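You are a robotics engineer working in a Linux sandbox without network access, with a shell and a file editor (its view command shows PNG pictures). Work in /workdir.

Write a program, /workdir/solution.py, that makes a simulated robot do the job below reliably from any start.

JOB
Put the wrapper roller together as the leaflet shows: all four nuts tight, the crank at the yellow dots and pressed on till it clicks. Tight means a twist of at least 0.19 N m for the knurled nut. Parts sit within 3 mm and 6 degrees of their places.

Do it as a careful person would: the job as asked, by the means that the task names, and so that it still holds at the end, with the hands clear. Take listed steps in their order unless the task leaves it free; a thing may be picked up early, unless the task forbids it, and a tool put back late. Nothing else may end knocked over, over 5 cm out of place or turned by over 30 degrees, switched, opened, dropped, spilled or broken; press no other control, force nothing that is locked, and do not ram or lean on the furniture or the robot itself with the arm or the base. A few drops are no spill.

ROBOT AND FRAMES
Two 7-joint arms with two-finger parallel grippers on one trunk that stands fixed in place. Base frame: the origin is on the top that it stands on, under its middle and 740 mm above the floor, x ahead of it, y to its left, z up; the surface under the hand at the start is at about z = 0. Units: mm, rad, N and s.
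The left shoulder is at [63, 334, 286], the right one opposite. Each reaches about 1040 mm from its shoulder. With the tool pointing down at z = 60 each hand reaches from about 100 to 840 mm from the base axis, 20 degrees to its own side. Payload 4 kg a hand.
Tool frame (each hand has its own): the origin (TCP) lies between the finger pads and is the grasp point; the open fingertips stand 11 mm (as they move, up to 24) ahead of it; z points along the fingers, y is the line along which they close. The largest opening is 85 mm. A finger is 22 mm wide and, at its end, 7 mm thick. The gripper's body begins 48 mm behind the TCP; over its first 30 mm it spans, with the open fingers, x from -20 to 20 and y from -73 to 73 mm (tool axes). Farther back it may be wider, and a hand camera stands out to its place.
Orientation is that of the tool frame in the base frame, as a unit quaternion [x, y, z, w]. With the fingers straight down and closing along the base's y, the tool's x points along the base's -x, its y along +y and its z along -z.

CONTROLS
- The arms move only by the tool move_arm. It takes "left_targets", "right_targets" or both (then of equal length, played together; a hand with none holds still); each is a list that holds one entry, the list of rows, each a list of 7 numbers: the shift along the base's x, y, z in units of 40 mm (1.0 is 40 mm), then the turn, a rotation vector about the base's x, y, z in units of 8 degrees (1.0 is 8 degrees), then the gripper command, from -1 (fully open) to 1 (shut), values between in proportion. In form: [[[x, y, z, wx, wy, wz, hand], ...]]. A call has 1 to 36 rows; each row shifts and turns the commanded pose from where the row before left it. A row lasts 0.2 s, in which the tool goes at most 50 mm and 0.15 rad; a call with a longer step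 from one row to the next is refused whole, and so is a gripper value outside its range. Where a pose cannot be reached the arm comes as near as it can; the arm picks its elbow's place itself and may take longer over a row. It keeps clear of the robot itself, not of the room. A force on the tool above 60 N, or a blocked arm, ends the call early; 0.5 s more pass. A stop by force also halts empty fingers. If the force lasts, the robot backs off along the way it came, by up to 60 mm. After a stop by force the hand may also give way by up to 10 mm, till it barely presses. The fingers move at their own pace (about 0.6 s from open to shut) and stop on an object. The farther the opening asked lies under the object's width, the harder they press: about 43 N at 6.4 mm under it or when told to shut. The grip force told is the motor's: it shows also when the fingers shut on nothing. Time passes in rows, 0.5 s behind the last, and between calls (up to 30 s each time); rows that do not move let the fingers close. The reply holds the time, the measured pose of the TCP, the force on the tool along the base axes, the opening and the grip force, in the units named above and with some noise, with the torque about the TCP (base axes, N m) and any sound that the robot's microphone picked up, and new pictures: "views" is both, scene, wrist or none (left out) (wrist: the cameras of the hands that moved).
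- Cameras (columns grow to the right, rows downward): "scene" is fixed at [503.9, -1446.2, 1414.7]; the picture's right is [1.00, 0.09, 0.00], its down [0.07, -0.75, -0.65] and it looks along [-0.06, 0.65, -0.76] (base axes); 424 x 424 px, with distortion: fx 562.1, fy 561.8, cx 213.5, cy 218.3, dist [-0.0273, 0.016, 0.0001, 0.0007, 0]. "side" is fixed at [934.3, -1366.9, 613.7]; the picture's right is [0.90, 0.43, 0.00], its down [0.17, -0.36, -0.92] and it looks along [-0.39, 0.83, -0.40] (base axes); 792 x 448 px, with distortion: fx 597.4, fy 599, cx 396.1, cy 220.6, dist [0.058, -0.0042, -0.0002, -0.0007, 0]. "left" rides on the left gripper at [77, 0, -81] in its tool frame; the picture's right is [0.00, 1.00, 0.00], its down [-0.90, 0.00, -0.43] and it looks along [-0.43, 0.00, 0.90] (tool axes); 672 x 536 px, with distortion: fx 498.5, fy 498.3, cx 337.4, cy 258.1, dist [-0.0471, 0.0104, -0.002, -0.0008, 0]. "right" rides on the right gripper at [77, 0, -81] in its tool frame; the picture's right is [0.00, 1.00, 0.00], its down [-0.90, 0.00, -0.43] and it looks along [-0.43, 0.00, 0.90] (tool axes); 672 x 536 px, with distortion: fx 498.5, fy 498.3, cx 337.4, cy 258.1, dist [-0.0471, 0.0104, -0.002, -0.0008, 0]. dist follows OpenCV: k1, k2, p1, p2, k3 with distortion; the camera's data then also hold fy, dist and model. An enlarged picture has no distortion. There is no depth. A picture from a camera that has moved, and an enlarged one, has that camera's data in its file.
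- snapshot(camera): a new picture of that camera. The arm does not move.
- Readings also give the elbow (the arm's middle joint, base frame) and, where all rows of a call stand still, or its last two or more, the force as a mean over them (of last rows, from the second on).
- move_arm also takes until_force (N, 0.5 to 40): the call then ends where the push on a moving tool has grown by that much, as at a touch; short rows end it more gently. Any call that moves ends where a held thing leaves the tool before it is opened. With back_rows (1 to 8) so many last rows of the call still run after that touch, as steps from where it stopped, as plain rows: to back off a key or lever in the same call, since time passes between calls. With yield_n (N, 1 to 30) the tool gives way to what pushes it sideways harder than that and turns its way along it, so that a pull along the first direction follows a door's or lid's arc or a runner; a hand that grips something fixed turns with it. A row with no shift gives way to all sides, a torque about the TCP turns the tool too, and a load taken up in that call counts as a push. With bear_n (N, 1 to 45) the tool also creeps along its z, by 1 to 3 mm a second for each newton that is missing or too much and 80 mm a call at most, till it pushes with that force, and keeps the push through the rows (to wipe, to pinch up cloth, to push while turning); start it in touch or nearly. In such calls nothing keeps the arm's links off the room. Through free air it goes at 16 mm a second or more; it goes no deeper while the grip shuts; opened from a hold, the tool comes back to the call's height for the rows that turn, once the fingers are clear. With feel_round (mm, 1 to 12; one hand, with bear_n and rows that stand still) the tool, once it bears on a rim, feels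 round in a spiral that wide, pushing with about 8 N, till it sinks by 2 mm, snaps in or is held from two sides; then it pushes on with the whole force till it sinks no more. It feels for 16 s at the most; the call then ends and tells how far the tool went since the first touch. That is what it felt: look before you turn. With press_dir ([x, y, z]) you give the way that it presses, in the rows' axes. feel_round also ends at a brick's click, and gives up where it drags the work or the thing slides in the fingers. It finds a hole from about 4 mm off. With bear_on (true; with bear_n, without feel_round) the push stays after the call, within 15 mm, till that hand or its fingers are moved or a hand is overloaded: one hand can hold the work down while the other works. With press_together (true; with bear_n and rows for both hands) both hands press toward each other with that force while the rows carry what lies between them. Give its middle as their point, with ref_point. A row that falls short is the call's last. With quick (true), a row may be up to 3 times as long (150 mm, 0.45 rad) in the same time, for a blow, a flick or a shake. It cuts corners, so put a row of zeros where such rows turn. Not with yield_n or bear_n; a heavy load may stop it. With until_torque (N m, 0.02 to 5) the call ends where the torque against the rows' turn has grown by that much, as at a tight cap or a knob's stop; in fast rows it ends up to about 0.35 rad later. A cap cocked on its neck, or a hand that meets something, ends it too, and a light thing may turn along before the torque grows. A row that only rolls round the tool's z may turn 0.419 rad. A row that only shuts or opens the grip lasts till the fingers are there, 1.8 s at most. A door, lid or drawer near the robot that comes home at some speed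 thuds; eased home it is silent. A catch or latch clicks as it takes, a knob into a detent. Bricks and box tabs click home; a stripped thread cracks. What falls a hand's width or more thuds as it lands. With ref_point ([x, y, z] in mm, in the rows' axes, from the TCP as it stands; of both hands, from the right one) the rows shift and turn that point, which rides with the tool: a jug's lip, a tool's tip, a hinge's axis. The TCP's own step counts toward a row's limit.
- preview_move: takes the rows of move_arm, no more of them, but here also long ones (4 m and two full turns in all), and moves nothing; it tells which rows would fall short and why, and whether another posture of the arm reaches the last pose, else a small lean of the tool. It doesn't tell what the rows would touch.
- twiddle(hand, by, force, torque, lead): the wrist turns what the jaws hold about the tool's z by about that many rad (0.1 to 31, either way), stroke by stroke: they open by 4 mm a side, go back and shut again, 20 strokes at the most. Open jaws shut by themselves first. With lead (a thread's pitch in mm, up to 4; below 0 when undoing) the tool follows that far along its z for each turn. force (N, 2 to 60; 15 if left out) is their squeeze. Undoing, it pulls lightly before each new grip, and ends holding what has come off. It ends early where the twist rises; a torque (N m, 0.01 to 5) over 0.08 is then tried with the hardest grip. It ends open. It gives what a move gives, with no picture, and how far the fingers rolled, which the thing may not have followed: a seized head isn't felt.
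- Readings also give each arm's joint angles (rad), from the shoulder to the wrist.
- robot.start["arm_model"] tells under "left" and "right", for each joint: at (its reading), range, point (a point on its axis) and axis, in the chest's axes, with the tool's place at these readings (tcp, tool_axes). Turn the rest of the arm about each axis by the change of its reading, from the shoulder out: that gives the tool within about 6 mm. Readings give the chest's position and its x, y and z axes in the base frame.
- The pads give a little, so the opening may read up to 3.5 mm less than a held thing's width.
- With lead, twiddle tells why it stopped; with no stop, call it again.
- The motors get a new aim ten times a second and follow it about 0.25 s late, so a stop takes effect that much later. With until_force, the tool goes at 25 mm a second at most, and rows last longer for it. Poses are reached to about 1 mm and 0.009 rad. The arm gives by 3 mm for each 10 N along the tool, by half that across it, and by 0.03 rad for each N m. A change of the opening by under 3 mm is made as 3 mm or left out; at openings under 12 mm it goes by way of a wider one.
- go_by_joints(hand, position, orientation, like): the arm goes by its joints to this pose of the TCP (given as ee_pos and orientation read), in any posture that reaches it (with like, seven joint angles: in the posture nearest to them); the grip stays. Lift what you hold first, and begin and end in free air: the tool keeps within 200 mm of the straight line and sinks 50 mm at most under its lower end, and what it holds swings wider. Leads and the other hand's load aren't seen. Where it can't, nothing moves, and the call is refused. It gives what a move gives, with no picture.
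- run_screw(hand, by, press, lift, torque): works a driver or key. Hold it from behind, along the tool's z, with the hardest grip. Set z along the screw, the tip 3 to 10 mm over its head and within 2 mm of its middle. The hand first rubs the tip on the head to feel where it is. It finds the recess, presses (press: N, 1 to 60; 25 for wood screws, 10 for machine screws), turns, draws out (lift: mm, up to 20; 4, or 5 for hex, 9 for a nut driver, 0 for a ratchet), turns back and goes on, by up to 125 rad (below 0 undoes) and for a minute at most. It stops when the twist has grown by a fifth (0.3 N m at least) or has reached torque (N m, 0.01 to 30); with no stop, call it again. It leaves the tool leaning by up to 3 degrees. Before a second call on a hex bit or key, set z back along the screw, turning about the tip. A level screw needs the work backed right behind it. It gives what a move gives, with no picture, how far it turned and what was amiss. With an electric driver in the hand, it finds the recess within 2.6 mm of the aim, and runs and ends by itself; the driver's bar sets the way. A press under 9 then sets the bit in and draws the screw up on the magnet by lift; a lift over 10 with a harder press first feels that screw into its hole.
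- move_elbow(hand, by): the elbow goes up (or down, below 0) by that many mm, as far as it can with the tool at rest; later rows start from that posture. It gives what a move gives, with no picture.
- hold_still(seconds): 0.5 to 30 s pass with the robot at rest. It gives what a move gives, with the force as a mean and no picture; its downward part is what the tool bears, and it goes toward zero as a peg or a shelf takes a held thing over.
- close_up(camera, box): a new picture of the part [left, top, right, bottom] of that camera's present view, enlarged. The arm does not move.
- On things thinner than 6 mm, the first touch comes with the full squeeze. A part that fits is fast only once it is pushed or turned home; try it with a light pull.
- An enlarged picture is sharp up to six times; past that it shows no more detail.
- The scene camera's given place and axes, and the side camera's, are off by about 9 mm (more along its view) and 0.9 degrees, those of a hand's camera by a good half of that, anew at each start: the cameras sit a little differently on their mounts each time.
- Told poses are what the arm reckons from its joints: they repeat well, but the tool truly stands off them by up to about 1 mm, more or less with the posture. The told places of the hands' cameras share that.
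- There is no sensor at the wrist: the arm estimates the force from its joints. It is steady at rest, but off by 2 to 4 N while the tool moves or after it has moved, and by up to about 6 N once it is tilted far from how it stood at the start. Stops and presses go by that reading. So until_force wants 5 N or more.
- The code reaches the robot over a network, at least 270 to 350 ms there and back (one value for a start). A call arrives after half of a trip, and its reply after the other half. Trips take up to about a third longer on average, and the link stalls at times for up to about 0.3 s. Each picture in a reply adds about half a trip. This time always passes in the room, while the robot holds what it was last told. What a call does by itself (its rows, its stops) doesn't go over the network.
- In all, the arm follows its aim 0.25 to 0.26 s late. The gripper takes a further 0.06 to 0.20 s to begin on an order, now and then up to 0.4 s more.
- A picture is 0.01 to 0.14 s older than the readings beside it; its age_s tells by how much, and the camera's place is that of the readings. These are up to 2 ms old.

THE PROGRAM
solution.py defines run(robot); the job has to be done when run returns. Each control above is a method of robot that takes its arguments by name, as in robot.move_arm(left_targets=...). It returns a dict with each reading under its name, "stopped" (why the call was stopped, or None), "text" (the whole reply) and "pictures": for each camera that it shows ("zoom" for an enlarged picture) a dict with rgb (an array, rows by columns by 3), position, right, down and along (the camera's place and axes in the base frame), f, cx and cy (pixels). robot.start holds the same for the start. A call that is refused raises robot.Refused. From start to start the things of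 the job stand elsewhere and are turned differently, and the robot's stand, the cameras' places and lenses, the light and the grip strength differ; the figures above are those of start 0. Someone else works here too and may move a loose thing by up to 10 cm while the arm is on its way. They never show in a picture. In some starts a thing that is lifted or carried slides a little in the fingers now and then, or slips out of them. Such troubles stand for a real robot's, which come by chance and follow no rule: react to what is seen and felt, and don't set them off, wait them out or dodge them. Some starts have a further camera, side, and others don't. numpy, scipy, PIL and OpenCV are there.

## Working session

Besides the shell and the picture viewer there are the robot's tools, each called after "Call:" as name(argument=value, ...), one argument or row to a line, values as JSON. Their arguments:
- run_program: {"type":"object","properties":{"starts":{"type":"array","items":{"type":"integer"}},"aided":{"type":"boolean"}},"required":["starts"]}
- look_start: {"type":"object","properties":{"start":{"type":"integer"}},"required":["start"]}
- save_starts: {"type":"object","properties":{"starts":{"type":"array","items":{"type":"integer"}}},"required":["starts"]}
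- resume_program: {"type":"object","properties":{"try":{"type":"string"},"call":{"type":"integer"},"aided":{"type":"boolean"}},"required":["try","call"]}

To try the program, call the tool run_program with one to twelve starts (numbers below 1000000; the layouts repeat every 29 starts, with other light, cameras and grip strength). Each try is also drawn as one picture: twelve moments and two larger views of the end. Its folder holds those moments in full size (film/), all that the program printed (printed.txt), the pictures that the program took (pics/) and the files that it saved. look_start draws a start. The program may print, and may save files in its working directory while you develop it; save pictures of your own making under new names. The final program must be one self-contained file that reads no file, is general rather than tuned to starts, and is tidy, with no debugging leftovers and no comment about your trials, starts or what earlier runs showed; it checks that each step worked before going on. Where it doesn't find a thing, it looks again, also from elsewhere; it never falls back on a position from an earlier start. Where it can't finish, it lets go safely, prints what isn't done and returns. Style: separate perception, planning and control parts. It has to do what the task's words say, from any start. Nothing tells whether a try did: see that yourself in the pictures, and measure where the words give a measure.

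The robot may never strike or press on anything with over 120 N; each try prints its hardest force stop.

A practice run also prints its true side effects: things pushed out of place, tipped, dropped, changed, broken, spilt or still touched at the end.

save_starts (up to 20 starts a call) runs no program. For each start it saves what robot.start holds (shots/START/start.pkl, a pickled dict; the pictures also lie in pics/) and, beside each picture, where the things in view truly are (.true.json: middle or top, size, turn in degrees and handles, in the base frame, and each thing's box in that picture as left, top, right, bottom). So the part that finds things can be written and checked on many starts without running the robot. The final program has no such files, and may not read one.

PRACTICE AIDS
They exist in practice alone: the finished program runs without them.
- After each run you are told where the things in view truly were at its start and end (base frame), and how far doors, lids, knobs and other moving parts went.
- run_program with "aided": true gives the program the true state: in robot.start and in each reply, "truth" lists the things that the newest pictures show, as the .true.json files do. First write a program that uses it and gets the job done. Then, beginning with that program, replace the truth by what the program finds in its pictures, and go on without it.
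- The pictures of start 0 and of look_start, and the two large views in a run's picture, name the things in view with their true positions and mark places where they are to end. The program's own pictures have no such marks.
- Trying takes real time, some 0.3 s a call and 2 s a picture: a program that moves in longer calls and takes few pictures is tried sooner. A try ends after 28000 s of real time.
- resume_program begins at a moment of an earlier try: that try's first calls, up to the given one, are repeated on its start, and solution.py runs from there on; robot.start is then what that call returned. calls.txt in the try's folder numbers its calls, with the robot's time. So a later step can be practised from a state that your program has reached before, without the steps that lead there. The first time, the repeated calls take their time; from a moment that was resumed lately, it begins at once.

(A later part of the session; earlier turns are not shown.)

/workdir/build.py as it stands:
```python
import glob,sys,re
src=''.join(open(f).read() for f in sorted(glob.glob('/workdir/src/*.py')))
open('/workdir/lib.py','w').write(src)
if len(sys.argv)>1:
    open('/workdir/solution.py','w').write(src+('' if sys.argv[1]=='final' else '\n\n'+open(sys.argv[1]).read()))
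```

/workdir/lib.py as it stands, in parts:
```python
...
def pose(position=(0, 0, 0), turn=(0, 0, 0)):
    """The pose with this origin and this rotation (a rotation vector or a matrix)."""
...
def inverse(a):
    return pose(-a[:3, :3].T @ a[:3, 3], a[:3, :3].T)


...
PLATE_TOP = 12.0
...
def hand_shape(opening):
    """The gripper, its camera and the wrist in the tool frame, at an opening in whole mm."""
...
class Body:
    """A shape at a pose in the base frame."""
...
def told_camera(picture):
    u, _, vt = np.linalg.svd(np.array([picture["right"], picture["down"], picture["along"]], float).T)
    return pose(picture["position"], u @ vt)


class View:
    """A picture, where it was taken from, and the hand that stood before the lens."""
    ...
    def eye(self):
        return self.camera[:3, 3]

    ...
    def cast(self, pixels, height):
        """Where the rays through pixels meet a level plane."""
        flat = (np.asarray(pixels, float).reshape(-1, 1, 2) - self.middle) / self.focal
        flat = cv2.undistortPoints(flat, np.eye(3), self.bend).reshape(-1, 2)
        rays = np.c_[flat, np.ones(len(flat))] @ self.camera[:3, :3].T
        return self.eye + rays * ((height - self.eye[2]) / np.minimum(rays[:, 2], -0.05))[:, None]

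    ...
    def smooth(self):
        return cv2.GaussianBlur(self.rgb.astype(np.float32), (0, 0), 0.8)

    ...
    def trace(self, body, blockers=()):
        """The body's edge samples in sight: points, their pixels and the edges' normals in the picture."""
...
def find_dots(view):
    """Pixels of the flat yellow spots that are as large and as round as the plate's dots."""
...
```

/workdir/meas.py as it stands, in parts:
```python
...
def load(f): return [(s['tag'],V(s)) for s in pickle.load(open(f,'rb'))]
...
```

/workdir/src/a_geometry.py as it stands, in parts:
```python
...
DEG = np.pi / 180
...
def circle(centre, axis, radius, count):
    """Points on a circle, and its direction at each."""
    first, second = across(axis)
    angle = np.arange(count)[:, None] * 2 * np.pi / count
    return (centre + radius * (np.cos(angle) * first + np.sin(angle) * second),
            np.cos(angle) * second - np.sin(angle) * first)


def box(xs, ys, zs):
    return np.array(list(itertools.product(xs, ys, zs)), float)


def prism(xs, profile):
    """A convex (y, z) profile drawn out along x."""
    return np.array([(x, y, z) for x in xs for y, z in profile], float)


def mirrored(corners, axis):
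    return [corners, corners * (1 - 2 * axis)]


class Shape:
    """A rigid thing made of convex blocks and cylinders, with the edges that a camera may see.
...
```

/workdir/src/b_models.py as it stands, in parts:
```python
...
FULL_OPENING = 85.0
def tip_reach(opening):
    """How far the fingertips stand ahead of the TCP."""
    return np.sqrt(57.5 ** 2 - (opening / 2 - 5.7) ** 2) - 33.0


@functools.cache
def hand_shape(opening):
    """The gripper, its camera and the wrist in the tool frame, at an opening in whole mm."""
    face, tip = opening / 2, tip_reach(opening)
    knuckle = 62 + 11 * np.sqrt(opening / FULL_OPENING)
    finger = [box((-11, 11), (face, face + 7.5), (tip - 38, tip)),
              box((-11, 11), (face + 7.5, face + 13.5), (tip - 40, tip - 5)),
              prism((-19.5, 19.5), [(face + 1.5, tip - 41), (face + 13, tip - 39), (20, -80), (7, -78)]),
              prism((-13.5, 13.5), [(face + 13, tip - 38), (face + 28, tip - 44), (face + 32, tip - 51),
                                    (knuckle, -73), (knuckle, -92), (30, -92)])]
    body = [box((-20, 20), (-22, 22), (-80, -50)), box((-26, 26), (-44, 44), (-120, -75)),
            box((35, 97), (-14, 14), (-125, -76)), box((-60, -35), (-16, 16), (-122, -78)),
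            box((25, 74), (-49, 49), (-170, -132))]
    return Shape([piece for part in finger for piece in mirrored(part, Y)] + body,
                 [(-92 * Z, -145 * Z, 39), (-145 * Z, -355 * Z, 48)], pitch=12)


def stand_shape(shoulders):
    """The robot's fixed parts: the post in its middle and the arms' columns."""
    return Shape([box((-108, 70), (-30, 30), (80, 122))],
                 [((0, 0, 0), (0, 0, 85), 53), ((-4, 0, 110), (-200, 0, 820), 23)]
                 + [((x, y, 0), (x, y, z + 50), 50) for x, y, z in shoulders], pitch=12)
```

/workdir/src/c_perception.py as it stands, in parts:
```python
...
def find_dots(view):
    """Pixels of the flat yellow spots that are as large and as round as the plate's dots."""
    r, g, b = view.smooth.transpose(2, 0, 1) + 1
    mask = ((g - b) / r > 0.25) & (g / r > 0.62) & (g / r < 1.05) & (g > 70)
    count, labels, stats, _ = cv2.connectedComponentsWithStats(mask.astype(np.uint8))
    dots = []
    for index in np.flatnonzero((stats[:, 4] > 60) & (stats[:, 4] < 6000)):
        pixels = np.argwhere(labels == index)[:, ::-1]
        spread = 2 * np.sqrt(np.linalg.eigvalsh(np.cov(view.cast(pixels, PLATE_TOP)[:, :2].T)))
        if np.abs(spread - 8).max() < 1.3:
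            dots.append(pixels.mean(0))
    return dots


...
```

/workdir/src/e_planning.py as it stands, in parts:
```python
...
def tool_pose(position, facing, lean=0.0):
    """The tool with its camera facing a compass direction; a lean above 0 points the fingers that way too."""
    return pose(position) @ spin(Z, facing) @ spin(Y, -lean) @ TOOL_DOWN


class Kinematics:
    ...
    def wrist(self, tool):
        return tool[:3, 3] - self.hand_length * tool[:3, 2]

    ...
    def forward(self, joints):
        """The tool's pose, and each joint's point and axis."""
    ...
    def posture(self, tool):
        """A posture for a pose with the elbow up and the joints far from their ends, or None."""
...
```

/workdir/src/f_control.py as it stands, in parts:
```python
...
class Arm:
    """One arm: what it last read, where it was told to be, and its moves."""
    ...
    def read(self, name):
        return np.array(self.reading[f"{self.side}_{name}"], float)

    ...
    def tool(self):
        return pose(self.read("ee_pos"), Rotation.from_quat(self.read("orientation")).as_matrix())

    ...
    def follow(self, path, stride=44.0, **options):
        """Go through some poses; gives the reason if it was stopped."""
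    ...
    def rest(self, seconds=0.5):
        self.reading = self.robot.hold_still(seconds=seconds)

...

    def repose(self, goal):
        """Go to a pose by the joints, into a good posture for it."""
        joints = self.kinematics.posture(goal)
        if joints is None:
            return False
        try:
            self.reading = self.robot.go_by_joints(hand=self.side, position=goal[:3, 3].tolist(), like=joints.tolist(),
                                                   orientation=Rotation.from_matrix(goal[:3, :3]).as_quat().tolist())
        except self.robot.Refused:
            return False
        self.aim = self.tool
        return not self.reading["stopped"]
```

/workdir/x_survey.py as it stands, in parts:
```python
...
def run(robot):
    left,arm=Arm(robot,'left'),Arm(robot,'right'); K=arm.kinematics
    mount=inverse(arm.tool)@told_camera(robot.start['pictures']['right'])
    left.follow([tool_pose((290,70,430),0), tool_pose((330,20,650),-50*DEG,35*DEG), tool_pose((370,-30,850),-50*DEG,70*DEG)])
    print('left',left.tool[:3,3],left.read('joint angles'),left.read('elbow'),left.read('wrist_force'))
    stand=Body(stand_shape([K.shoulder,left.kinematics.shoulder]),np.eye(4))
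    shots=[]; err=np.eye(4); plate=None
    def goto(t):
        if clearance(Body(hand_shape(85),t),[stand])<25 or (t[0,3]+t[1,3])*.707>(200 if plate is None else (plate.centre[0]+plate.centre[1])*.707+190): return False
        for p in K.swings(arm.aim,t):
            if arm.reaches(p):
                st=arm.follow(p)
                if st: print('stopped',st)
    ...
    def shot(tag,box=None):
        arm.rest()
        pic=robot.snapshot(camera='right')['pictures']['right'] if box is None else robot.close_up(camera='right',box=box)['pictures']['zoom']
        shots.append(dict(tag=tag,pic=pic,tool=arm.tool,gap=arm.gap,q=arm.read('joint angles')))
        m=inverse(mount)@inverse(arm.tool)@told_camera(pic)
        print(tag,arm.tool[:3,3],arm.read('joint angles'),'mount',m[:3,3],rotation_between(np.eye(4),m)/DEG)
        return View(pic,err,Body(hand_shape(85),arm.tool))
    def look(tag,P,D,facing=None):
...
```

View /workdir/v/a.png

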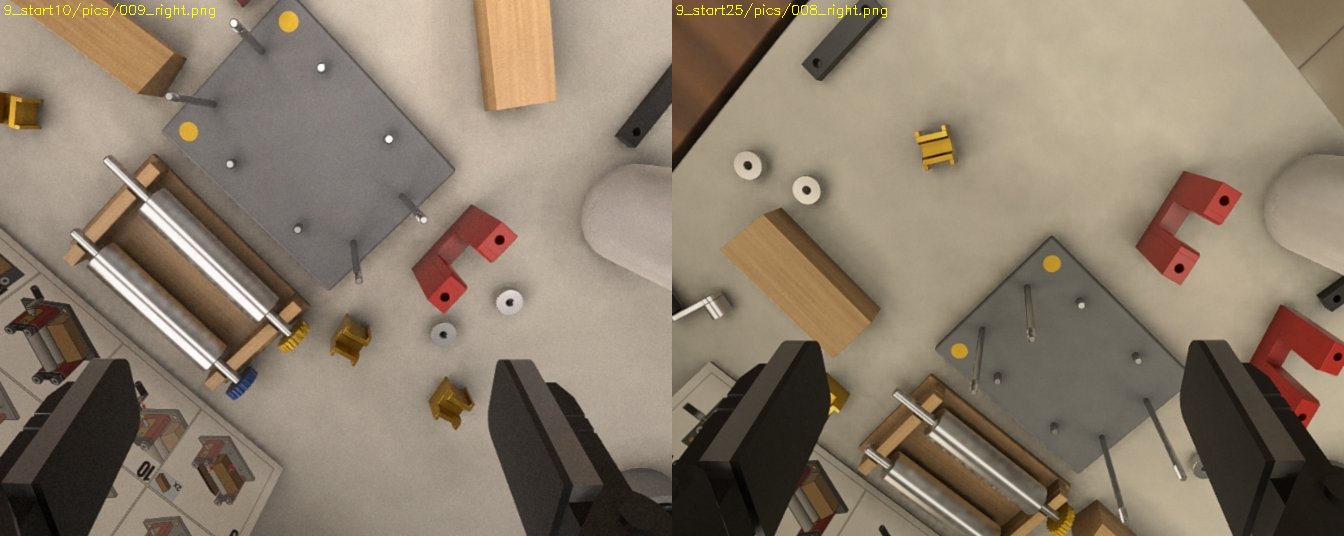

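```bash
cd /workdir; cat > devlib.py <<'E'
import json,cv2,pickle,numpy as np
from lib import *
np.set_printoptions(precision=2,suppress=True,linewidth=170)
def loadpic(f):
    d=json.load(open(f[:-4]+'.json')); d['rgb']=cv2.imread(f)[:,:,::-1].copy(); return d
def draw(view,bodies,img=None,s=1,col=(0,255,0),blockers=()):
    if img is None: img=cv2.resize(view.rgb[:,:,::-1].copy(),None,fx=s,fy=s,interpolation=cv2.INTER_CUBIC)
    for b in bodies:
        _,px,_=view.trace(b,blockers)
        for x,y in (px+.5)*s-.5:
            img[int(round(y)),int(round(x))]=col
    return img
E
cat > t1.py <<'E'
from devlib import *
M=pose((76.8,-.2,-81.8),np.array([[0,1,0],[-.903,0,-.43],[-.43,0,.903]]).T)
for f in ('runs/009_start10/pics/009_right.png','runs/009_start25/pics/008_right.png'):
    p=loadpic(f); c=told_camera(p)
    v=View(p,np.eye(4),Body(hand_shape(85),c@inverse(M)))
    r, g, b = v.smooth.transpose(2, 0, 1) + 1
    mask = ((g - b) / r > 0.25) & (g / r > 0.62) & (g / r < 1.05) & (g > 70)
    count, labels, stats, cen = cv2.connectedComponentsWithStats(mask.astype(np.uint8))
    for index in np.flatnonzero((stats[:, 4] > 60) & (stats[:, 4] < 6000)):
        pixels = np.argwhere(labels == index)[:, ::-1]
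        print(cen[index],2 * np.sqrt(np.linalg.eigvalsh(np.cov(v.cast(pixels, PLATE_TOP)[:, :2].T))), v.cast(cen[index],12), v.rgb[int(cen[index][1]),int(cen[index][0])])
    print(find_dots(v))
E
python3 t1.py
```

```text
[288.09  21.14] [8.44 8.65] [[ 379.02 -484.76   12.  ]] [230 178  56]
[485.31  25.62] [ 2.47 12.56] [[ 217.04 -482.38   12.  ]] [186 142  98]
[491.19  81.87] [ 1.81 12.51] [[ 208.9  -438.32   12.  ]] [179 137  90]
[ 19.26 111.54] [14.   17.78] [[ 613.33 -414.38   12.  ]] [118  85  29]
[188.21 131.07] [8.6  8.68] [[ 467.11 -397.2    12.  ]] [217 168  50]
[347.54 339.62] [19.53 25.3 ] [[ 328.37 -202.54   12.  ]] [83 57 13]
[294.06 338.55] [ 7.38 21.55] [[ 379.85 -203.55   12.  ]] [171 130  50]
[ 64.23 342.29] [ 8.36 22.32] [[ 604.93 -197.75   12.  ]] [101  73  43]
[446.58 401.36] [19.74 27.62] [[ 228.2  -134.69   12.  ]] [101  72  19]
[225.04 477.83] [ 5.54 20.9 ] [[456.75 -41.86  12.  ]] [102  74  45]
[array([288.09,  21.14]), array([188.21, 131.07])]
[263.86 146.79] [18.15 18.44] [[ 404.67 -383.65   12.  ]] [190 143  42]
[379.53 263.2 ] [9.06 9.09] [[ 302.43 -278.53   12.  ]] [189 145  41]
[286.93 350.39] [9.12 9.33] [[ 390.37 -190.6    12.  ]] [194 149  39]
[164.3  400.31] [ 9.86 19.33] [[ 515.87 -134.9    12.  ]] [108  74  15]
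[253.61 384.1 ] [ 4.5  14.08] [[ 424.63 -153.76   12.  ]] [104  79  50]
[260.37 401.06] [ 8.13 13.52] [[ 418.8  -134.61   12.  ]] [176 137  89]
[325.61 434.59] [ 5.31 85.51] [[353.68 -95.38  12.  ]] [113  86  53]
[260.27 454.2 ] [ 22.7  102.36] [[421.94 -71.43  12.  ]] [104  79  49]
[277.46 492.01] [ 2.66 81.99] [[405.86 -23.38  12.  ]] [103  78  51]
[194.69 464.97] [ 7.18 10.41] [[491.82 -57.47  12.  ]] [157 121  78]
[144.81 499.49] [ 8.99 25.46] [[550.34 -11.95  12.  ]] [108  79  45]
[386.72 499.01] [ 7.22 18.82] [[288.61 -13.87  12.  ]] [177 137  85]
[391.42 524.2 ] [10.69 24.4 ] [[282.44  20.28  12.  ]] [149 114  33]
[437.13 526.54] [15.96 23.2 ] [[231.86  24.16  12.  ]] [110  83  54]
[356.78 524.55] [ 6.88 23.88] [[320.49  20.46  12.  ]] [164 127  78]
[array([379.53, 263.2 ])]
```

```bash
cd /workdir; python3 - <<'E'
import pickle,numpy as np
for s in range(29):
    d=pickle.load(open(f'shots/{s}/start.pkl','rb'))
    print(s,np.round(d['left_ee_pos']),np.round(d['left_joint angles'],2),np.round(d['right_ee_pos']),np.round(d['right_joint angles'],2))
E
ls runs/009_start10/film; head -c 1500 runs/009_start10/printed.txt | tail -c 300
```

```text
0 [538. -70. 316.] [ 0.7   0.84  0.    0.53 -0.    1.76  2.45] [ 493. -561.  249.] [-0.15  0.51  0.56  1.44 -0.27  1.27 -2.42]
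1 [373. -52. 251.] [ 0.79  0.49 -0.14  1.4   0.07  1.25  2.2 ] [ 453. -499.  286.] [ 0.16  0.36  0.81  1.58 -0.27  1.31 -2.46]
2 [540. -62. 286.] [ 0.69  0.81  0.02  0.69 -0.02  1.64  2.47] [ 444. -503.  332.] [ 0.14  0.31  0.78  1.49 -0.22  1.43 -2.49]
3 [372. -54. 254.] [ 0.8   0.49 -0.14  1.39  0.07  1.27  2.2 ] [ 432. -616.  303.] [-0.38  0.4   0.43  1.39 -0.17  1.38 -2.33]
4 [372. -52. 253.] [ 0.76  0.49 -0.2   1.4   0.1   1.26  2.18] [ 446. -606.  241.] [-0.4   0.45  0.34  1.51 -0.16  1.21 -2.38]
5 [374. -38. 336.] [ 0.87  0.42  0.02  1.23 -0.01  1.49  2.29] [ 452. -601.  263.] [-0.36  0.44  0.38  1.45 -0.17  1.28 -2.39]
6 [544.  -4. 329.] [ 0.55  0.72 -0.14  0.74  0.09  1.68  2.49] [ 429. -480.  258.] [ 0.24  0.32  0.84  1.74 -0.26  1.2  -2.48]
7 [452. -85. 324.] [ 0.83  0.66  0.05  0.87 -0.03  1.62  2.35] [ 393. -606.  350.] [-0.41  0.29  0.4   1.39 -0.12  1.48 -2.34]
8 [451. -87. 257.] [ 0.83  0.67  0.04  1.06 -0.03  1.41  2.34] [ 433. -616.  292.] [-0.51  0.4   0.22  1.41 -0.09  1.34 -2.41]
9 [375. -29. 245.] [ 0.71  0.46 -0.21  1.47  0.1   1.22  2.21] [ 386. -540.  338.] [-0.21  0.19  0.46  1.56 -0.08  1.41 -2.47]
10 [373. -50. 260.] [ 0.78  0.48 -0.16  1.39  0.07  1.28  2.2 ] [ 452. -601.  290.] [-0.32  0.43  0.44  1.4  -0.18  1.36 -2.37]
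11 [376.  -6. 241.] [ 0.53  0.46 -0.42  1.53  0.2   1.2   2.15] [ 400. -439.  326.] [ 0.83  0.38  1.58  1.7  -0.38  1.46 -2.34]
12 [451. -88. 293.] [ 0.83  0.66  0.03  0.96 -0.02  1.52  2.34] [ 438. -647.  303.] [-0.5   0.46  0.34  1.3  -0.15  1.41 -2.32]
13 [543. -11. 300.] [ 0.5   0.74 -0.3   0.82  0.2   1.61  2.42] [ 463. -583.  300.] [-0.19  0.44  0.6   1.38 -0.25  1.4  -2.36]
14 [542. -36. 290.] [ 0.61  0.77 -0.1   0.77  0.07  1.6   2.46] [ 431. -558.  285.] [-0.18  0.34  0.52  1.55 -0.18  1.29 -2.42]
15 [374. -41. 265.] [ 0.82  0.46 -0.08  1.4   0.04  1.28  2.25] [ 369. -574.  332.] [-0.44  0.2   0.3   1.56 -0.06  1.39 -2.4 ]
16 [375. -36. 330.] [ 0.87  0.42  0.01  1.25 -0.    1.47  2.29] [ 370. -508.  340.] [-0.12  0.11  0.46  1.64 -0.05  1.4  -2.55]
17 [373. -48. 279.] [ 0.91  0.45  0.06  1.36 -0.03  1.33  2.29] [ 371. -505.  346.] [ 0.01  0.11  0.6   1.63 -0.06  1.42 -2.54]
18 [541. -43. 314.] [ 0.63  0.78 -0.08  0.66  0.05  1.7   2.46] [ 423. -503.  258.] [ 0.07  0.3   0.69  1.72 -0.21  1.19 -2.47]
19 [375. -33. 245.] [ 0.72  0.47 -0.2   1.46  0.1   1.22  2.2 ] [ 456. -598.  266.] [-0.35  0.44  0.39  1.44 -0.17  1.29 -2.39]
20 [536. -90. 243.] [ 0.73  0.87  0.04  0.72 -0.03  1.55  2.43] [ 460. -479.  341.] [ 0.28  0.35  0.93  1.44 -0.28  1.48 -2.5 ]
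21 [452. -81. 321.] [ 0.83  0.65  0.05  0.89 -0.03  1.6   2.35] [ 398. -485.  326.] [ 0.11  0.16  0.65  1.65 -0.1   1.36 -2.59]
22 [373. -49. 272.] [ 0.86  0.46 -0.03  1.37  0.01  1.31  2.25] [ 455. -582.  321.] [-0.22  0.4   0.55  1.35 -0.21  1.44 -2.38]
23 [539. -67. 308.] [0.69 0.83 0.   0.58 0.   1.73 2.45] [ 379. -499.  324.] [ 0.04  0.14  0.62  1.68 -0.08  1.35 -2.55]
24 [540. -58. 295.] [ 0.68  0.81 -0.    0.67  0.    1.66  2.46] [ 435. -614.  297.] [-0.38  0.41  0.42  1.4  -0.16  1.37 -2.34]
25 [539. -75. 314.] [ 0.7   0.86 -0.02  0.51  0.01  1.77  2.44] [ 446. -605.  284.] [-0.36  0.43  0.41  1.41 -0.17  1.34 -2.37]
26 [543. -19. 281.] [ 0.58  0.74 -0.11  0.86  0.07  1.54  2.48] [ 371. -566.  246.] [-0.36  0.26  0.36  1.77 -0.1   1.13 -2.38]
27 [451. -89. 290.] [ 0.84  0.66  0.04  0.96 -0.03  1.52  2.34] [ 426. -611.  325.] [-0.34  0.38  0.49  1.36 -0.18  1.44 -2.32]
28 [375. -25. 270.] [ 0.88  0.42  0.06  1.44 -0.03  1.28  2.32] [ 374. -502.  340.] [-0.09  0.11  0.47  1.64 -0.05  1.4  -2.57]
00_0s.png
01_0s.png
02_5s.png
03_5s.png
04_5s.png
05_5s.png
06_10s.png
07_10s.png
08_10s.png
09_10s.png
10_11s.png
11_11s.png
74, in <module>
  File "solution.py", line 771, in run
    plate=find_plate(v); print('plate',plate.centre,heading(plate.pose)/DEG)
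                                       ^^^^^^^^^^^^
AttributeError: 'NoneType' object has no attribute 'centre'
```

View /workdir/runs/009_start10/film.png

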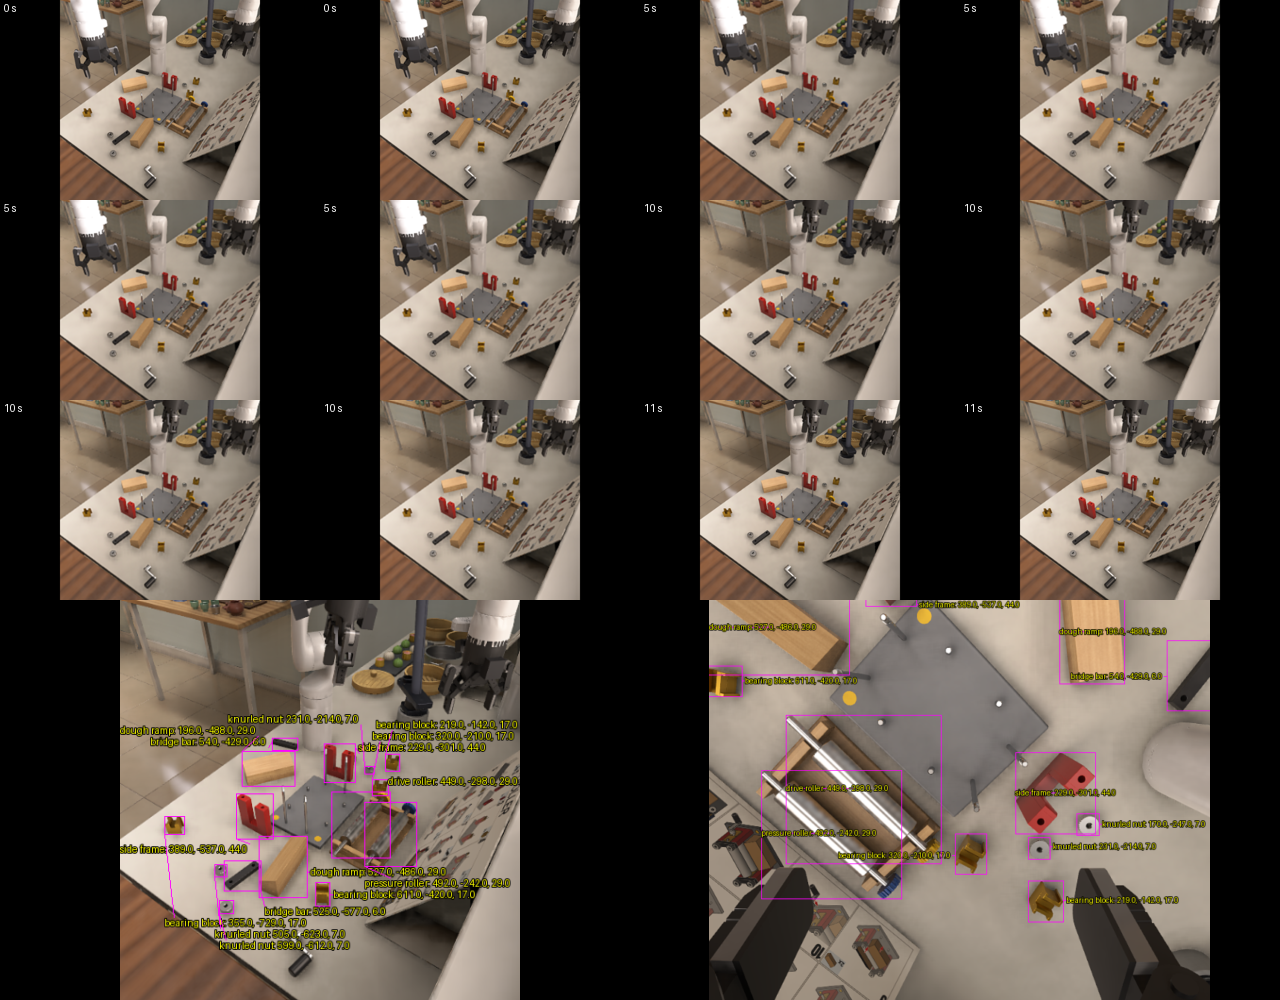

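```bash
cd /workdir; cat > x_t.py <<'E'
np.set_printoptions(precision=2,suppress=True,linewidth=170)
def run(robot):
    left=Arm(robot,'left')
    for p in [tool_pose((340,0,330),0),tool_pose((290,70,430),0), tool_pose((330,20,650),-50*DEG,35*DEG)]:
        st=left.follow([p]); print(st,left.tool[:3,3],left.read('joint angles'),left.read('elbow'),left.read('wrist_force'))
        if st: print(left.reading['text']); break
E
python3 build.py x_t.py
```

```text
(no output)
```

Call:
run_program(
  starts=[10],
)

```text
start 10: the program ran to its end; ended at 7 s after 3 calls; force stops 0; side effects: none; picture: runs/010_start10/film.png
truly, at the start (base frame, mm): side frame middle [229.0, -301.0, 44.0], turned -40.0 degrees; bridge bar middle [54.0, -429.0, 6.0], turned -35.0 degrees; bearing block middle [320.0, -210.0, 17.0], turned 151.0 degrees; bearing block middle [219.0, -142.0, 17.0], turned -30.0 degrees; dough ramp middle [196.0, -488.0, 29.0], turned 100.0 degrees; side frame middle [389.0, -537.0, 44.0], turned -46.0 degrees; bridge bar middle [525.0, -577.0, 6.0], turned 35.0 degrees; bearing block middle [611.0, -420.0, 17.0], turned 77.0 degrees; bearing block middle [355.0, -729.0, 17.0], turned -9.0 degrees; dough ramp middle [527.0, -486.0, 29.0], turned -37.0 degrees; drive roller middle [449.0, -298.0, 29.0], turned 44.0 degrees; pressure roller middle [492.0, -242.0, 29.0], turned 44.0 degrees; knurled nut middle [231.0, -214.0, 7.0], turned 115.0 degrees; knurled nut middle [505.0, -623.0, 7.0], turned -29.0 degrees; knurled nut middle [599.0, -612.0, 7.0], turned -148.0 degrees; crank middle [720.0, -491.0, 10.0], turned 36.0 degrees
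truly, at the end (base frame, mm): side frame middle [229.0, -301.0, 44.0], turned -40.0 degrees; bridge bar middle [54.0, -429.0, 6.0], turned -35.0 degrees; bearing block middle [320.0, -210.0, 17.0], turned 151.0 degrees; bearing block middle [219.0, -142.0, 17.0], turned -30.0 degrees; dough ramp middle [196.0, -488.0, 29.0], turned 100.0 degrees; side frame middle [389.0, -537.0, 44.0], turned -46.0 degrees; bridge bar middle [525.0, -577.0, 6.0], turned 35.0 degrees; bearing block middle [611.0, -420.0, 17.0], turned 77.0 degrees; bearing block middle [355.0, -729.0, 17.0], turned -9.0 degrees; dough ramp middle [527.0, -486.0, 29.0], turned -37.0 degrees; drive roller middle [449.0, -298.0, 29.0], turned 44.0 degrees; pressure roller middle [492.0, -242.0, 29.0], turned 44.0 degrees; knurled nut middle [231.0, -214.0, 7.0], turned 115.0 degrees; knurled nut middle [505.0, -623.0, 7.0], turned -29.0 degrees; knurled nut middle [599.0, -612.0, 7.0], turned -148.0 degrees; crank middle [720.0, -491.0, 10.0], turned 36.0 degrees
None [339.7   0.6 329.8] [ 0.73  0.3  -0.18  1.43  0.05  1.41  2.23] [155.  250.8 688. ] [-0.3 -1.   0.7]
None [289.8  70.8 430.3] [ 0.68  0.09 -0.18  1.38  0.01  1.68  2.28] [ 91.  312.  704.9] [-0.4 -0.2  0.6]
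None [330.7  21.  650. ] [ 2.02 -0.11  0.98  0.95  0.18  1.64  3.06] [ 85.1 364.2 704.9] [ 0.3 -1.2 -1.3]
```

```bash
cd /workdir; python3 - <<'E'
import re
p='src/b_models.py'; s=open(p).read()
a=s.index('@functools.cache\ndef hand_shape'); b=s.index('def stand_shape')
s=s[:a]+'''@functools.cache
def finger_shape(opening):
    """The fingers and their linkages in the tool frame, at an opening in whole mm."""
    face, tip = opening / 2, tip_reach(opening)
    knuckle = 62 + 11 * np.sqrt(opening / FULL_OPENING)
    finger = [box((-11, 11), (face, face + 7.5), (tip - 38, tip)),
              box((-11, 11), (face + 7.5, face + 13.5), (tip - 40, tip - 5)),
              prism((-19.5, 19.5), [(face + 1.5, tip - 41), (face + 13, tip - 39), (20, -80), (7, -78)]),
              prism((-13.5, 13.5), [(face + 13, tip - 38), (face + 28, tip - 44), (face + 32, tip - 51),
                                    (knuckle, -73), (knuckle, -92), (30, -92)])]
    return Shape([piece for part in finger for piece in mirrored(part, Y)], pitch=12)


@functools.cache
def hand_shape(opening):
    """The whole gripper with its camera and the wrist."""
    body = [box((-20, 20), (-22, 22), (-80, -50)), box((-26, 26), (-44, 44), (-120, -75)),
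            box((35, 97), (-14, 14), (-125, -76)), box((-60, -35), (-16, 16), (-122, -78)),
            box((25, 74), (-49, 49), (-170, -132))]
    return Shape(finger_shape(opening).pieces + body, [(-92 * Z, -145 * Z, 39), (-145 * Z, -355 * Z, 48)], pitch=12)


'''+s[b:]
open(p,'w').write(s)
p='src/c_perception.py'; s=open(p).read()
s=s.replace("if np.abs(spread - 8).max() < 1.3:","if 6.8 < spread[0] and spread[1] < min(10.5, 1.2 * spread[0]):")
open(p,'w').write(s)
p='src/f_control.py'; s=open(p).read()
a=s.index('    def repose')
s=s[:a]+'''    def take_posture(self, joints, goal=None):
        """Go by the joints into a posture; gives whether it got there."""
        goal = self.kinematics.forward(joints)[0] if goal is None else goal
        try:
            self.reading = self.robot.go_by_joints(hand=self.side, position=goal[:3, 3].tolist(), like=joints.tolist(),
                                                   orientation=Rotation.from_matrix(goal[:3, :3]).as_quat().tolist())
        except self.robot.Refused:
            return False
        self.aim = self.tool
        return not self.reading["stopped"]

    def repose(self, goal):
        """Go to a pose by the joints, into a good posture for it."""
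        joints = self.kinematics.posture(goal)
        return joints is not None and self.take_posture(joints, goal)
'''
open(p,'w').write(s)
s=open('x_survey.py').read()
a=s.index('    left.follow'); b=s.index("    print('left'")
s=s[:a]+'''    print(left.follow([pose((-20,-20,380-left.aim[2,3]))@left.aim]), left.take_posture(np.array([0.8,-0.3,0,0.9,0,0.9,left.read('joint angles')[6]])))
    arm.rest(); mount=inverse(arm.tool)@told_camera(robot.snapshot(camera='right')['pictures']['right']); print(mount[:3,3])
'''+s[b:]
s=s.replace("return View(pic,err,Body(hand_shape(85),arm.tool))","return View(pic,err,Body(finger_shape(85),arm.tool))")
open('x_survey.py','w').write(s)
E
python3 build.py x_survey.py
```

```text
(no output)
```

Call:
run_program(
  starts=[10],
)

```text
start 10: the program ran to its end; ended at 89 s after 62 calls; force stops 0; side effects: none; picture: runs/011_start10/film.png
truly, at the start (base frame, mm): side frame middle [229.0, -301.0, 44.0], turned -40.0 degrees; bridge bar middle [54.0, -429.0, 6.0], turned -35.0 degrees; bearing block middle [320.0, -210.0, 17.0], turned 151.0 degrees; bearing block middle [219.0, -142.0, 17.0], turned -30.0 degrees; dough ramp middle [196.0, -488.0, 29.0], turned 100.0 degrees; side frame middle [389.0, -537.0, 44.0], turned -46.0 degrees; bridge bar middle [525.0, -577.0, 6.0], turned 35.0 degrees; bearing block middle [611.0, -420.0, 17.0], turned 77.0 degrees; bearing block middle [355.0, -729.0, 17.0], turned -9.0 degrees; dough ramp middle [527.0, -486.0, 29.0], turned -37.0 degrees; drive roller middle [449.0, -298.0, 29.0], turned 44.0 degrees; pressure roller middle [492.0, -242.0, 29.0], turned 44.0 degrees; knurled nut middle [231.0, -214.0, 7.0], turned 115.0 degrees; knurled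 nut middle [505.0, -623.0, 7.0], turned -29.0 degrees; knurled nut middle [599.0, -612.0, 7.0], turned -148.0 degrees; crank middle [720.0, -491.0, 10.0], turned 36.0 degrees
truly, at the end (base frame, mm): side frame middle [229.0, -301.0, 44.0], turned -40.0 degrees; bridge bar middle [54.0, -429.0, 6.0], turned -35.0 degrees; bearing block middle [320.0, -210.0, 17.0], turned 151.0 degrees; bearing block middle [219.0, -142.0, 17.0], turned -30.0 degrees; dough ramp middle [196.0, -488.0, 29.0], turned 100.0 degrees; side frame middle [389.0, -537.0, 44.0], turned -46.0 degrees; bridge bar middle [525.0, -577.0, 6.0], turned 35.0 degrees; bearing block middle [611.0, -420.0, 17.0], turned 77.0 degrees; bearing block middle [355.0, -729.0, 17.0], turned -9.0 degrees; dough ramp middle [527.0, -486.0, 29.0], turned -37.0 degrees; drive roller middle [449.0, -298.0, 29.0], turned 44.0 degrees; pressure roller middle [492.0, -242.0, 29.0], turned 44.0 degrees; knurled nut middle [170.0, -247.0, 7.0], turned 67.0 degrees; knurled nut middle [231.0, -214.0, 7.0], turned 115.0 degrees; knurled nut middle [505.0, -623.0, 7.0], turned -29.0 degrees; knurled nut middle [599.0, -612.0, 7.0], turned -148.0 degrees
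None True
[ 77.4  -0.1 -81.6]
left [310.8  69.5 969.3] [ 0.82 -0.3   0.01  0.9   0.01  0.9   2.14] [-21.1 424.  688.1] [ 1.6 -4.5 -2.6]
first [ 339.2 -344.9  358.7] [ 0.16 -0.07  0.03  1.77  0.18  1.46 -1.73] mount [0.7  0.51 0.21] [ 0.06 -0.03  0.01]
plate [ 362.84 -380.8    64.5 ] -45.184993038100174
cal [ 378.6 -353.2  268.3] [ 0.24  0.27  0.02  1.77  0.31  1.42 -2.41] mount [0.46 0.09 0.03] [ 0.05 -0.03 -0.09]
cal [ 361.8 -532.8  297.7] [-0.58  0.24  0.19  1.63 -0.2   1.42 -0.76] mount [ 0.5   0.54 -0.02] [ 0.06 -0.02 -0.08]
cal [ 398.  -416.5  275.5] [-0.26  0.08 -0.05  1.88  0.06  1.1  -0.6 ] mount [0.53 0.89 0.35] [ 0.13 -0.04 -0.07]
cal [ 505.1 -382.5  303.4] [-0.24  0.48 -0.22  1.26  0.1   1.58  0.02] mount [-0.23  0.83  0.52] [ 0.21  0.06 -0.02]
cal [ 340.5 -404.3  268.6] [-0.88 -0.05 -0.14  2.14 -0.51  1.08  1.77] mount [-0.25  1.09  0.45] [0.24 0.1  0.01]
cal [ 346.  -314.1  270.5] [-0.47  0.01 -0.52  1.98  0.01  1.16  1.78] mount [-0.24  0.43 -0.02] [0.02 0.06 0.08]
cal 6 [ 5.46 -0.05 -1.47] [ 0.57  0.06 -0.1 ] [ 356.88 -385.82    0.24] -45.01401736121091 [0.91, 0.73, 0.85, 0.83, 0.89, 0.83]
survey [ 447.7 -215.   340.2] [-0.31  0.34 -0.67  1.44  0.04  1.48  1.75] mount [-0.31  0.19  0.22] [ 0.05  0.13 -0.05]
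survey [ 594.5 -500.8  326.3] [-0.11  0.64  0.47  0.93 -0.27  1.62 -2.14] mount [ 0.3  -0.18 -0.1 ] [0.   0.1  0.01]
survey [ 524.7 -662.8  341.9] [-0.37  0.75  0.52  0.69 -0.18  1.81 -1.88] mount [ 0.23  0.   -0.19] [ 0.    0.07 -0.05]
survey [ 361.8 -726.8  341.8] [-0.53  0.5   0.53  1.15 -0.07  1.56 -1.62] mount [ 0.28  0.15 -0.08] [ 0.07 -0.01 -0.03]
survey [ 171.9 -550.2  341.9] [-0.33 -0.18  0.46  1.9   0.25  1.45 -1.87] mount [ 0.39 -0.23 -0.19] [-0.01  0.01 -0.04]
no view [  45.77 -343.32    0.24]
survey [  52.  -167.5  342.2] [ 1.34 -0.35  0.03  2.03 -0.16  1.51  1.84] mount [ 0.1  -0.26  0.12] [-0.01  0.12  0.06]
survey [220.1 -67.7 341.9] [ 1.16  0.07  0.29  1.7  -0.15  1.5   2.3 ] mount [-0.11 -0.05  0.05] [ 0.06  0.08 -0.05]
```

```bash
cd /workdir; ls shots/3 shots/3/pics | head -30; python3 - <<'E'
import json,glob,numpy as np,cv2
img=np.full((800,1200,3),255,np.uint8); col={'side frame':(0,0,255),'bridge bar':(0,0,0),'bearing block':(0,180,220),'dough ramp':(60,120,60),'knurled nut':(160,160,160),'crank':(255,0,0)}
T={}
for s in range(29):
    th=[]
    for f in glob.glob(f'shots/{s}/pics/*.true.json'):
        d=json.load(open(f)); d=d if isinstance(d,list) else d.get('things',d)
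        for t in d:
            k=(t['name'],tuple(t['middle']))
            if k not in [(a['name'],tuple(a['middle'])) for a in th]: th.append(t)
    T[s]=th
    r=[np.array(t['middle']) for t in th if 'roller' in t['name']]
    dr=[t for t in th if t['name']=='drive roller'][0]; pr=[t for t in th if t['name']=='pressure roller'][0]
    c=(np.array(dr['middle'])+pr['middle'])[:2]/2; u=np.array([.707,-.707]); v=np.array([.707,.707]); c=c-135*v
    for t in th:
        if t['name'] in col:
            p=np.array(t['middle'][:2])-c; cv2.circle(img,(int(600+p@u),int(400-p@v)),5,col[t['name']],-1)
    p=np.array([60,-330])-c; cv2.circle(img,(int(600+p@u),int(400-p@v)),12,(255,0,255),1)
    print(s,len(th),end='; ')
for x in range(0,1200,100): cv2.line(img,(x,0),(x,800),(220,220,220))
for y in range(0,800,100): cv2.line(img,(0,y),(1200,y),(220,220,220))
cv2.rectangle(img,(497,320),(703,480),(0,0,0)); cv2.imwrite('v/a.png',img); print(th[0])
import pickle; pickle.dump(T,open('truth.pkl','wb'))
E
```

```text
shots/3:
pics
start.pkl

shots/3/pics:
000_left.json
000_left.png
000_left.true.json
000_right.json
000_right.png
000_right.true.json
000_scene.json
000_scene.png
000_scene.true.json
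000_side.json
000_side.png
000_side.true.jsonTraceback (most recent call last):
  File "<stdin>", line 9, in <module>
KeyError: 'middle'
```

View /workdir/v/a.png

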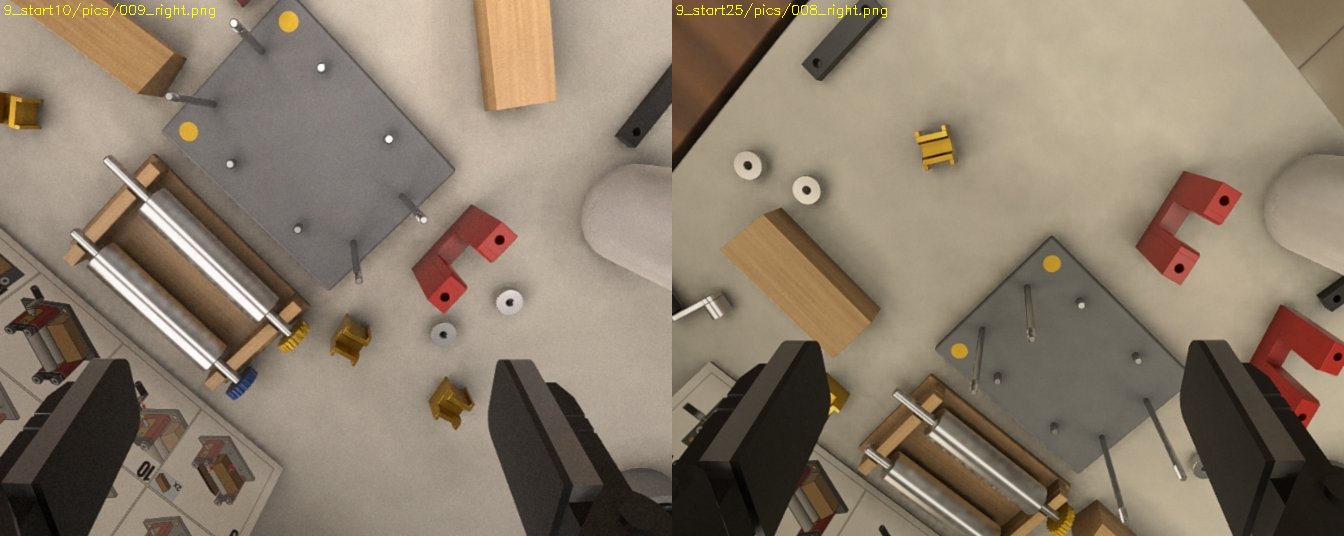

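```bash
cd /workdir; head -c 700 shots/3/pics/000_scene.true.json
```

```text
{"time_s": 0.0, "things": [{"name": "side frame", "centre": [232.0, -142.0, 44.0], "size": [18.0, 82.0, 88.0], "yaw": -41.0, "tilt": 0, "foot_top_z": [0.0, 89.0], "box": [158, 254, 200, 299]}, {"name": "bridge bar", "centre": [235.0, -16.0, 6.0], "size": [18.0, 82.0, 12.0], "yaw": -76.0, "tilt": 0, "foot_top_z": [0.0, 12.0], "box": [109, 278, 132, 316]}, {"name": "bearing block", "centre": [221.0, -367.0, 17.0], "size": [26.0, 33.0, 33.0], "yaw": 21.0, "tilt": 0, "foot_top_z": [0.0, 33.0], "box": [275, 257, 290, 281]}, {"name": "bearing block", "centre": [94.0, -178.0, 17.0], "size": [26.0, 33.0, 33.0], "yaw": 47.0, "tilt": 0, "foot_top_z": [0.0, 33.0], "box": [202, 329, 223, 357]}, {"name":
```

```bash
cd /workdir; python3 - <<'E'
import json,glob,numpy as np,cv2
img=np.full((800,1200,3),255,np.uint8); col={'side frame':(0,0,255),'bridge bar':(0,0,0),'bearing block':(0,180,220),'dough ramp':(60,120,60),'knurled nut':(160,160,160),'crank':(255,0,0)}
T={}
for s in range(29):
    th=[]
    for f in glob.glob(f'shots/{s}/pics/*.true.json'):
        d=json.load(open(f))['things']
        for t in d:
            k=(t['name'],tuple(t['centre']))
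            if k not in [(a['name'],tuple(a['centre'])) for a in th]: th.append(t)
    T[s]=th
    dr=[t for t in th if t['name']=='drive roller'][0]; pr=[t for t in th if t['name']=='pressure roller'][0]
    c=(np.array(dr['centre'])+pr['centre'])[:2]/2; u=np.array([.707,-.707]); v=np.array([.707,.707]); c=c-135*v
    for t in th:
        if t['name'] in col:
            p=np.array(t['centre'][:2])-c; cv2.circle(img,(int(600+p@u),int(400-p@v)),5,col[t['name']],-1)
    p=np.array([60,-330])-c; cv2.circle(img,(int(600+p@u),int(400-p@v)),12,(255,0,255),1)
    print(s,len(th),end='; ')
for x in range(0,1200,100): cv2.line(img,(x,0),(x,800),(220,220,220))
for y in range(0,800,100): cv2.line(img,(0,y),(1200,y),(220,220,220))
cv2.rectangle(img,(497,320),(703,480),(0,0,0)); cv2.imwrite('v/a.png',img)
import pickle; pickle.dump(T,open('truth.pkl','wb'))
E
```

```text
0 16; 1 16; 2 16; 3 16; 4 16; 5 16; 6 16; 7 16; 8 16; 9 16; 10 16; 11 16; 12 16; 13 16; 14 16; 15 16; 16 16; 17 16; 18 16; 19 16; 20 16; 21 16; 22 16; 23 16; 24 16; 25 16; 26 16; 27 16; 28 16; 
```

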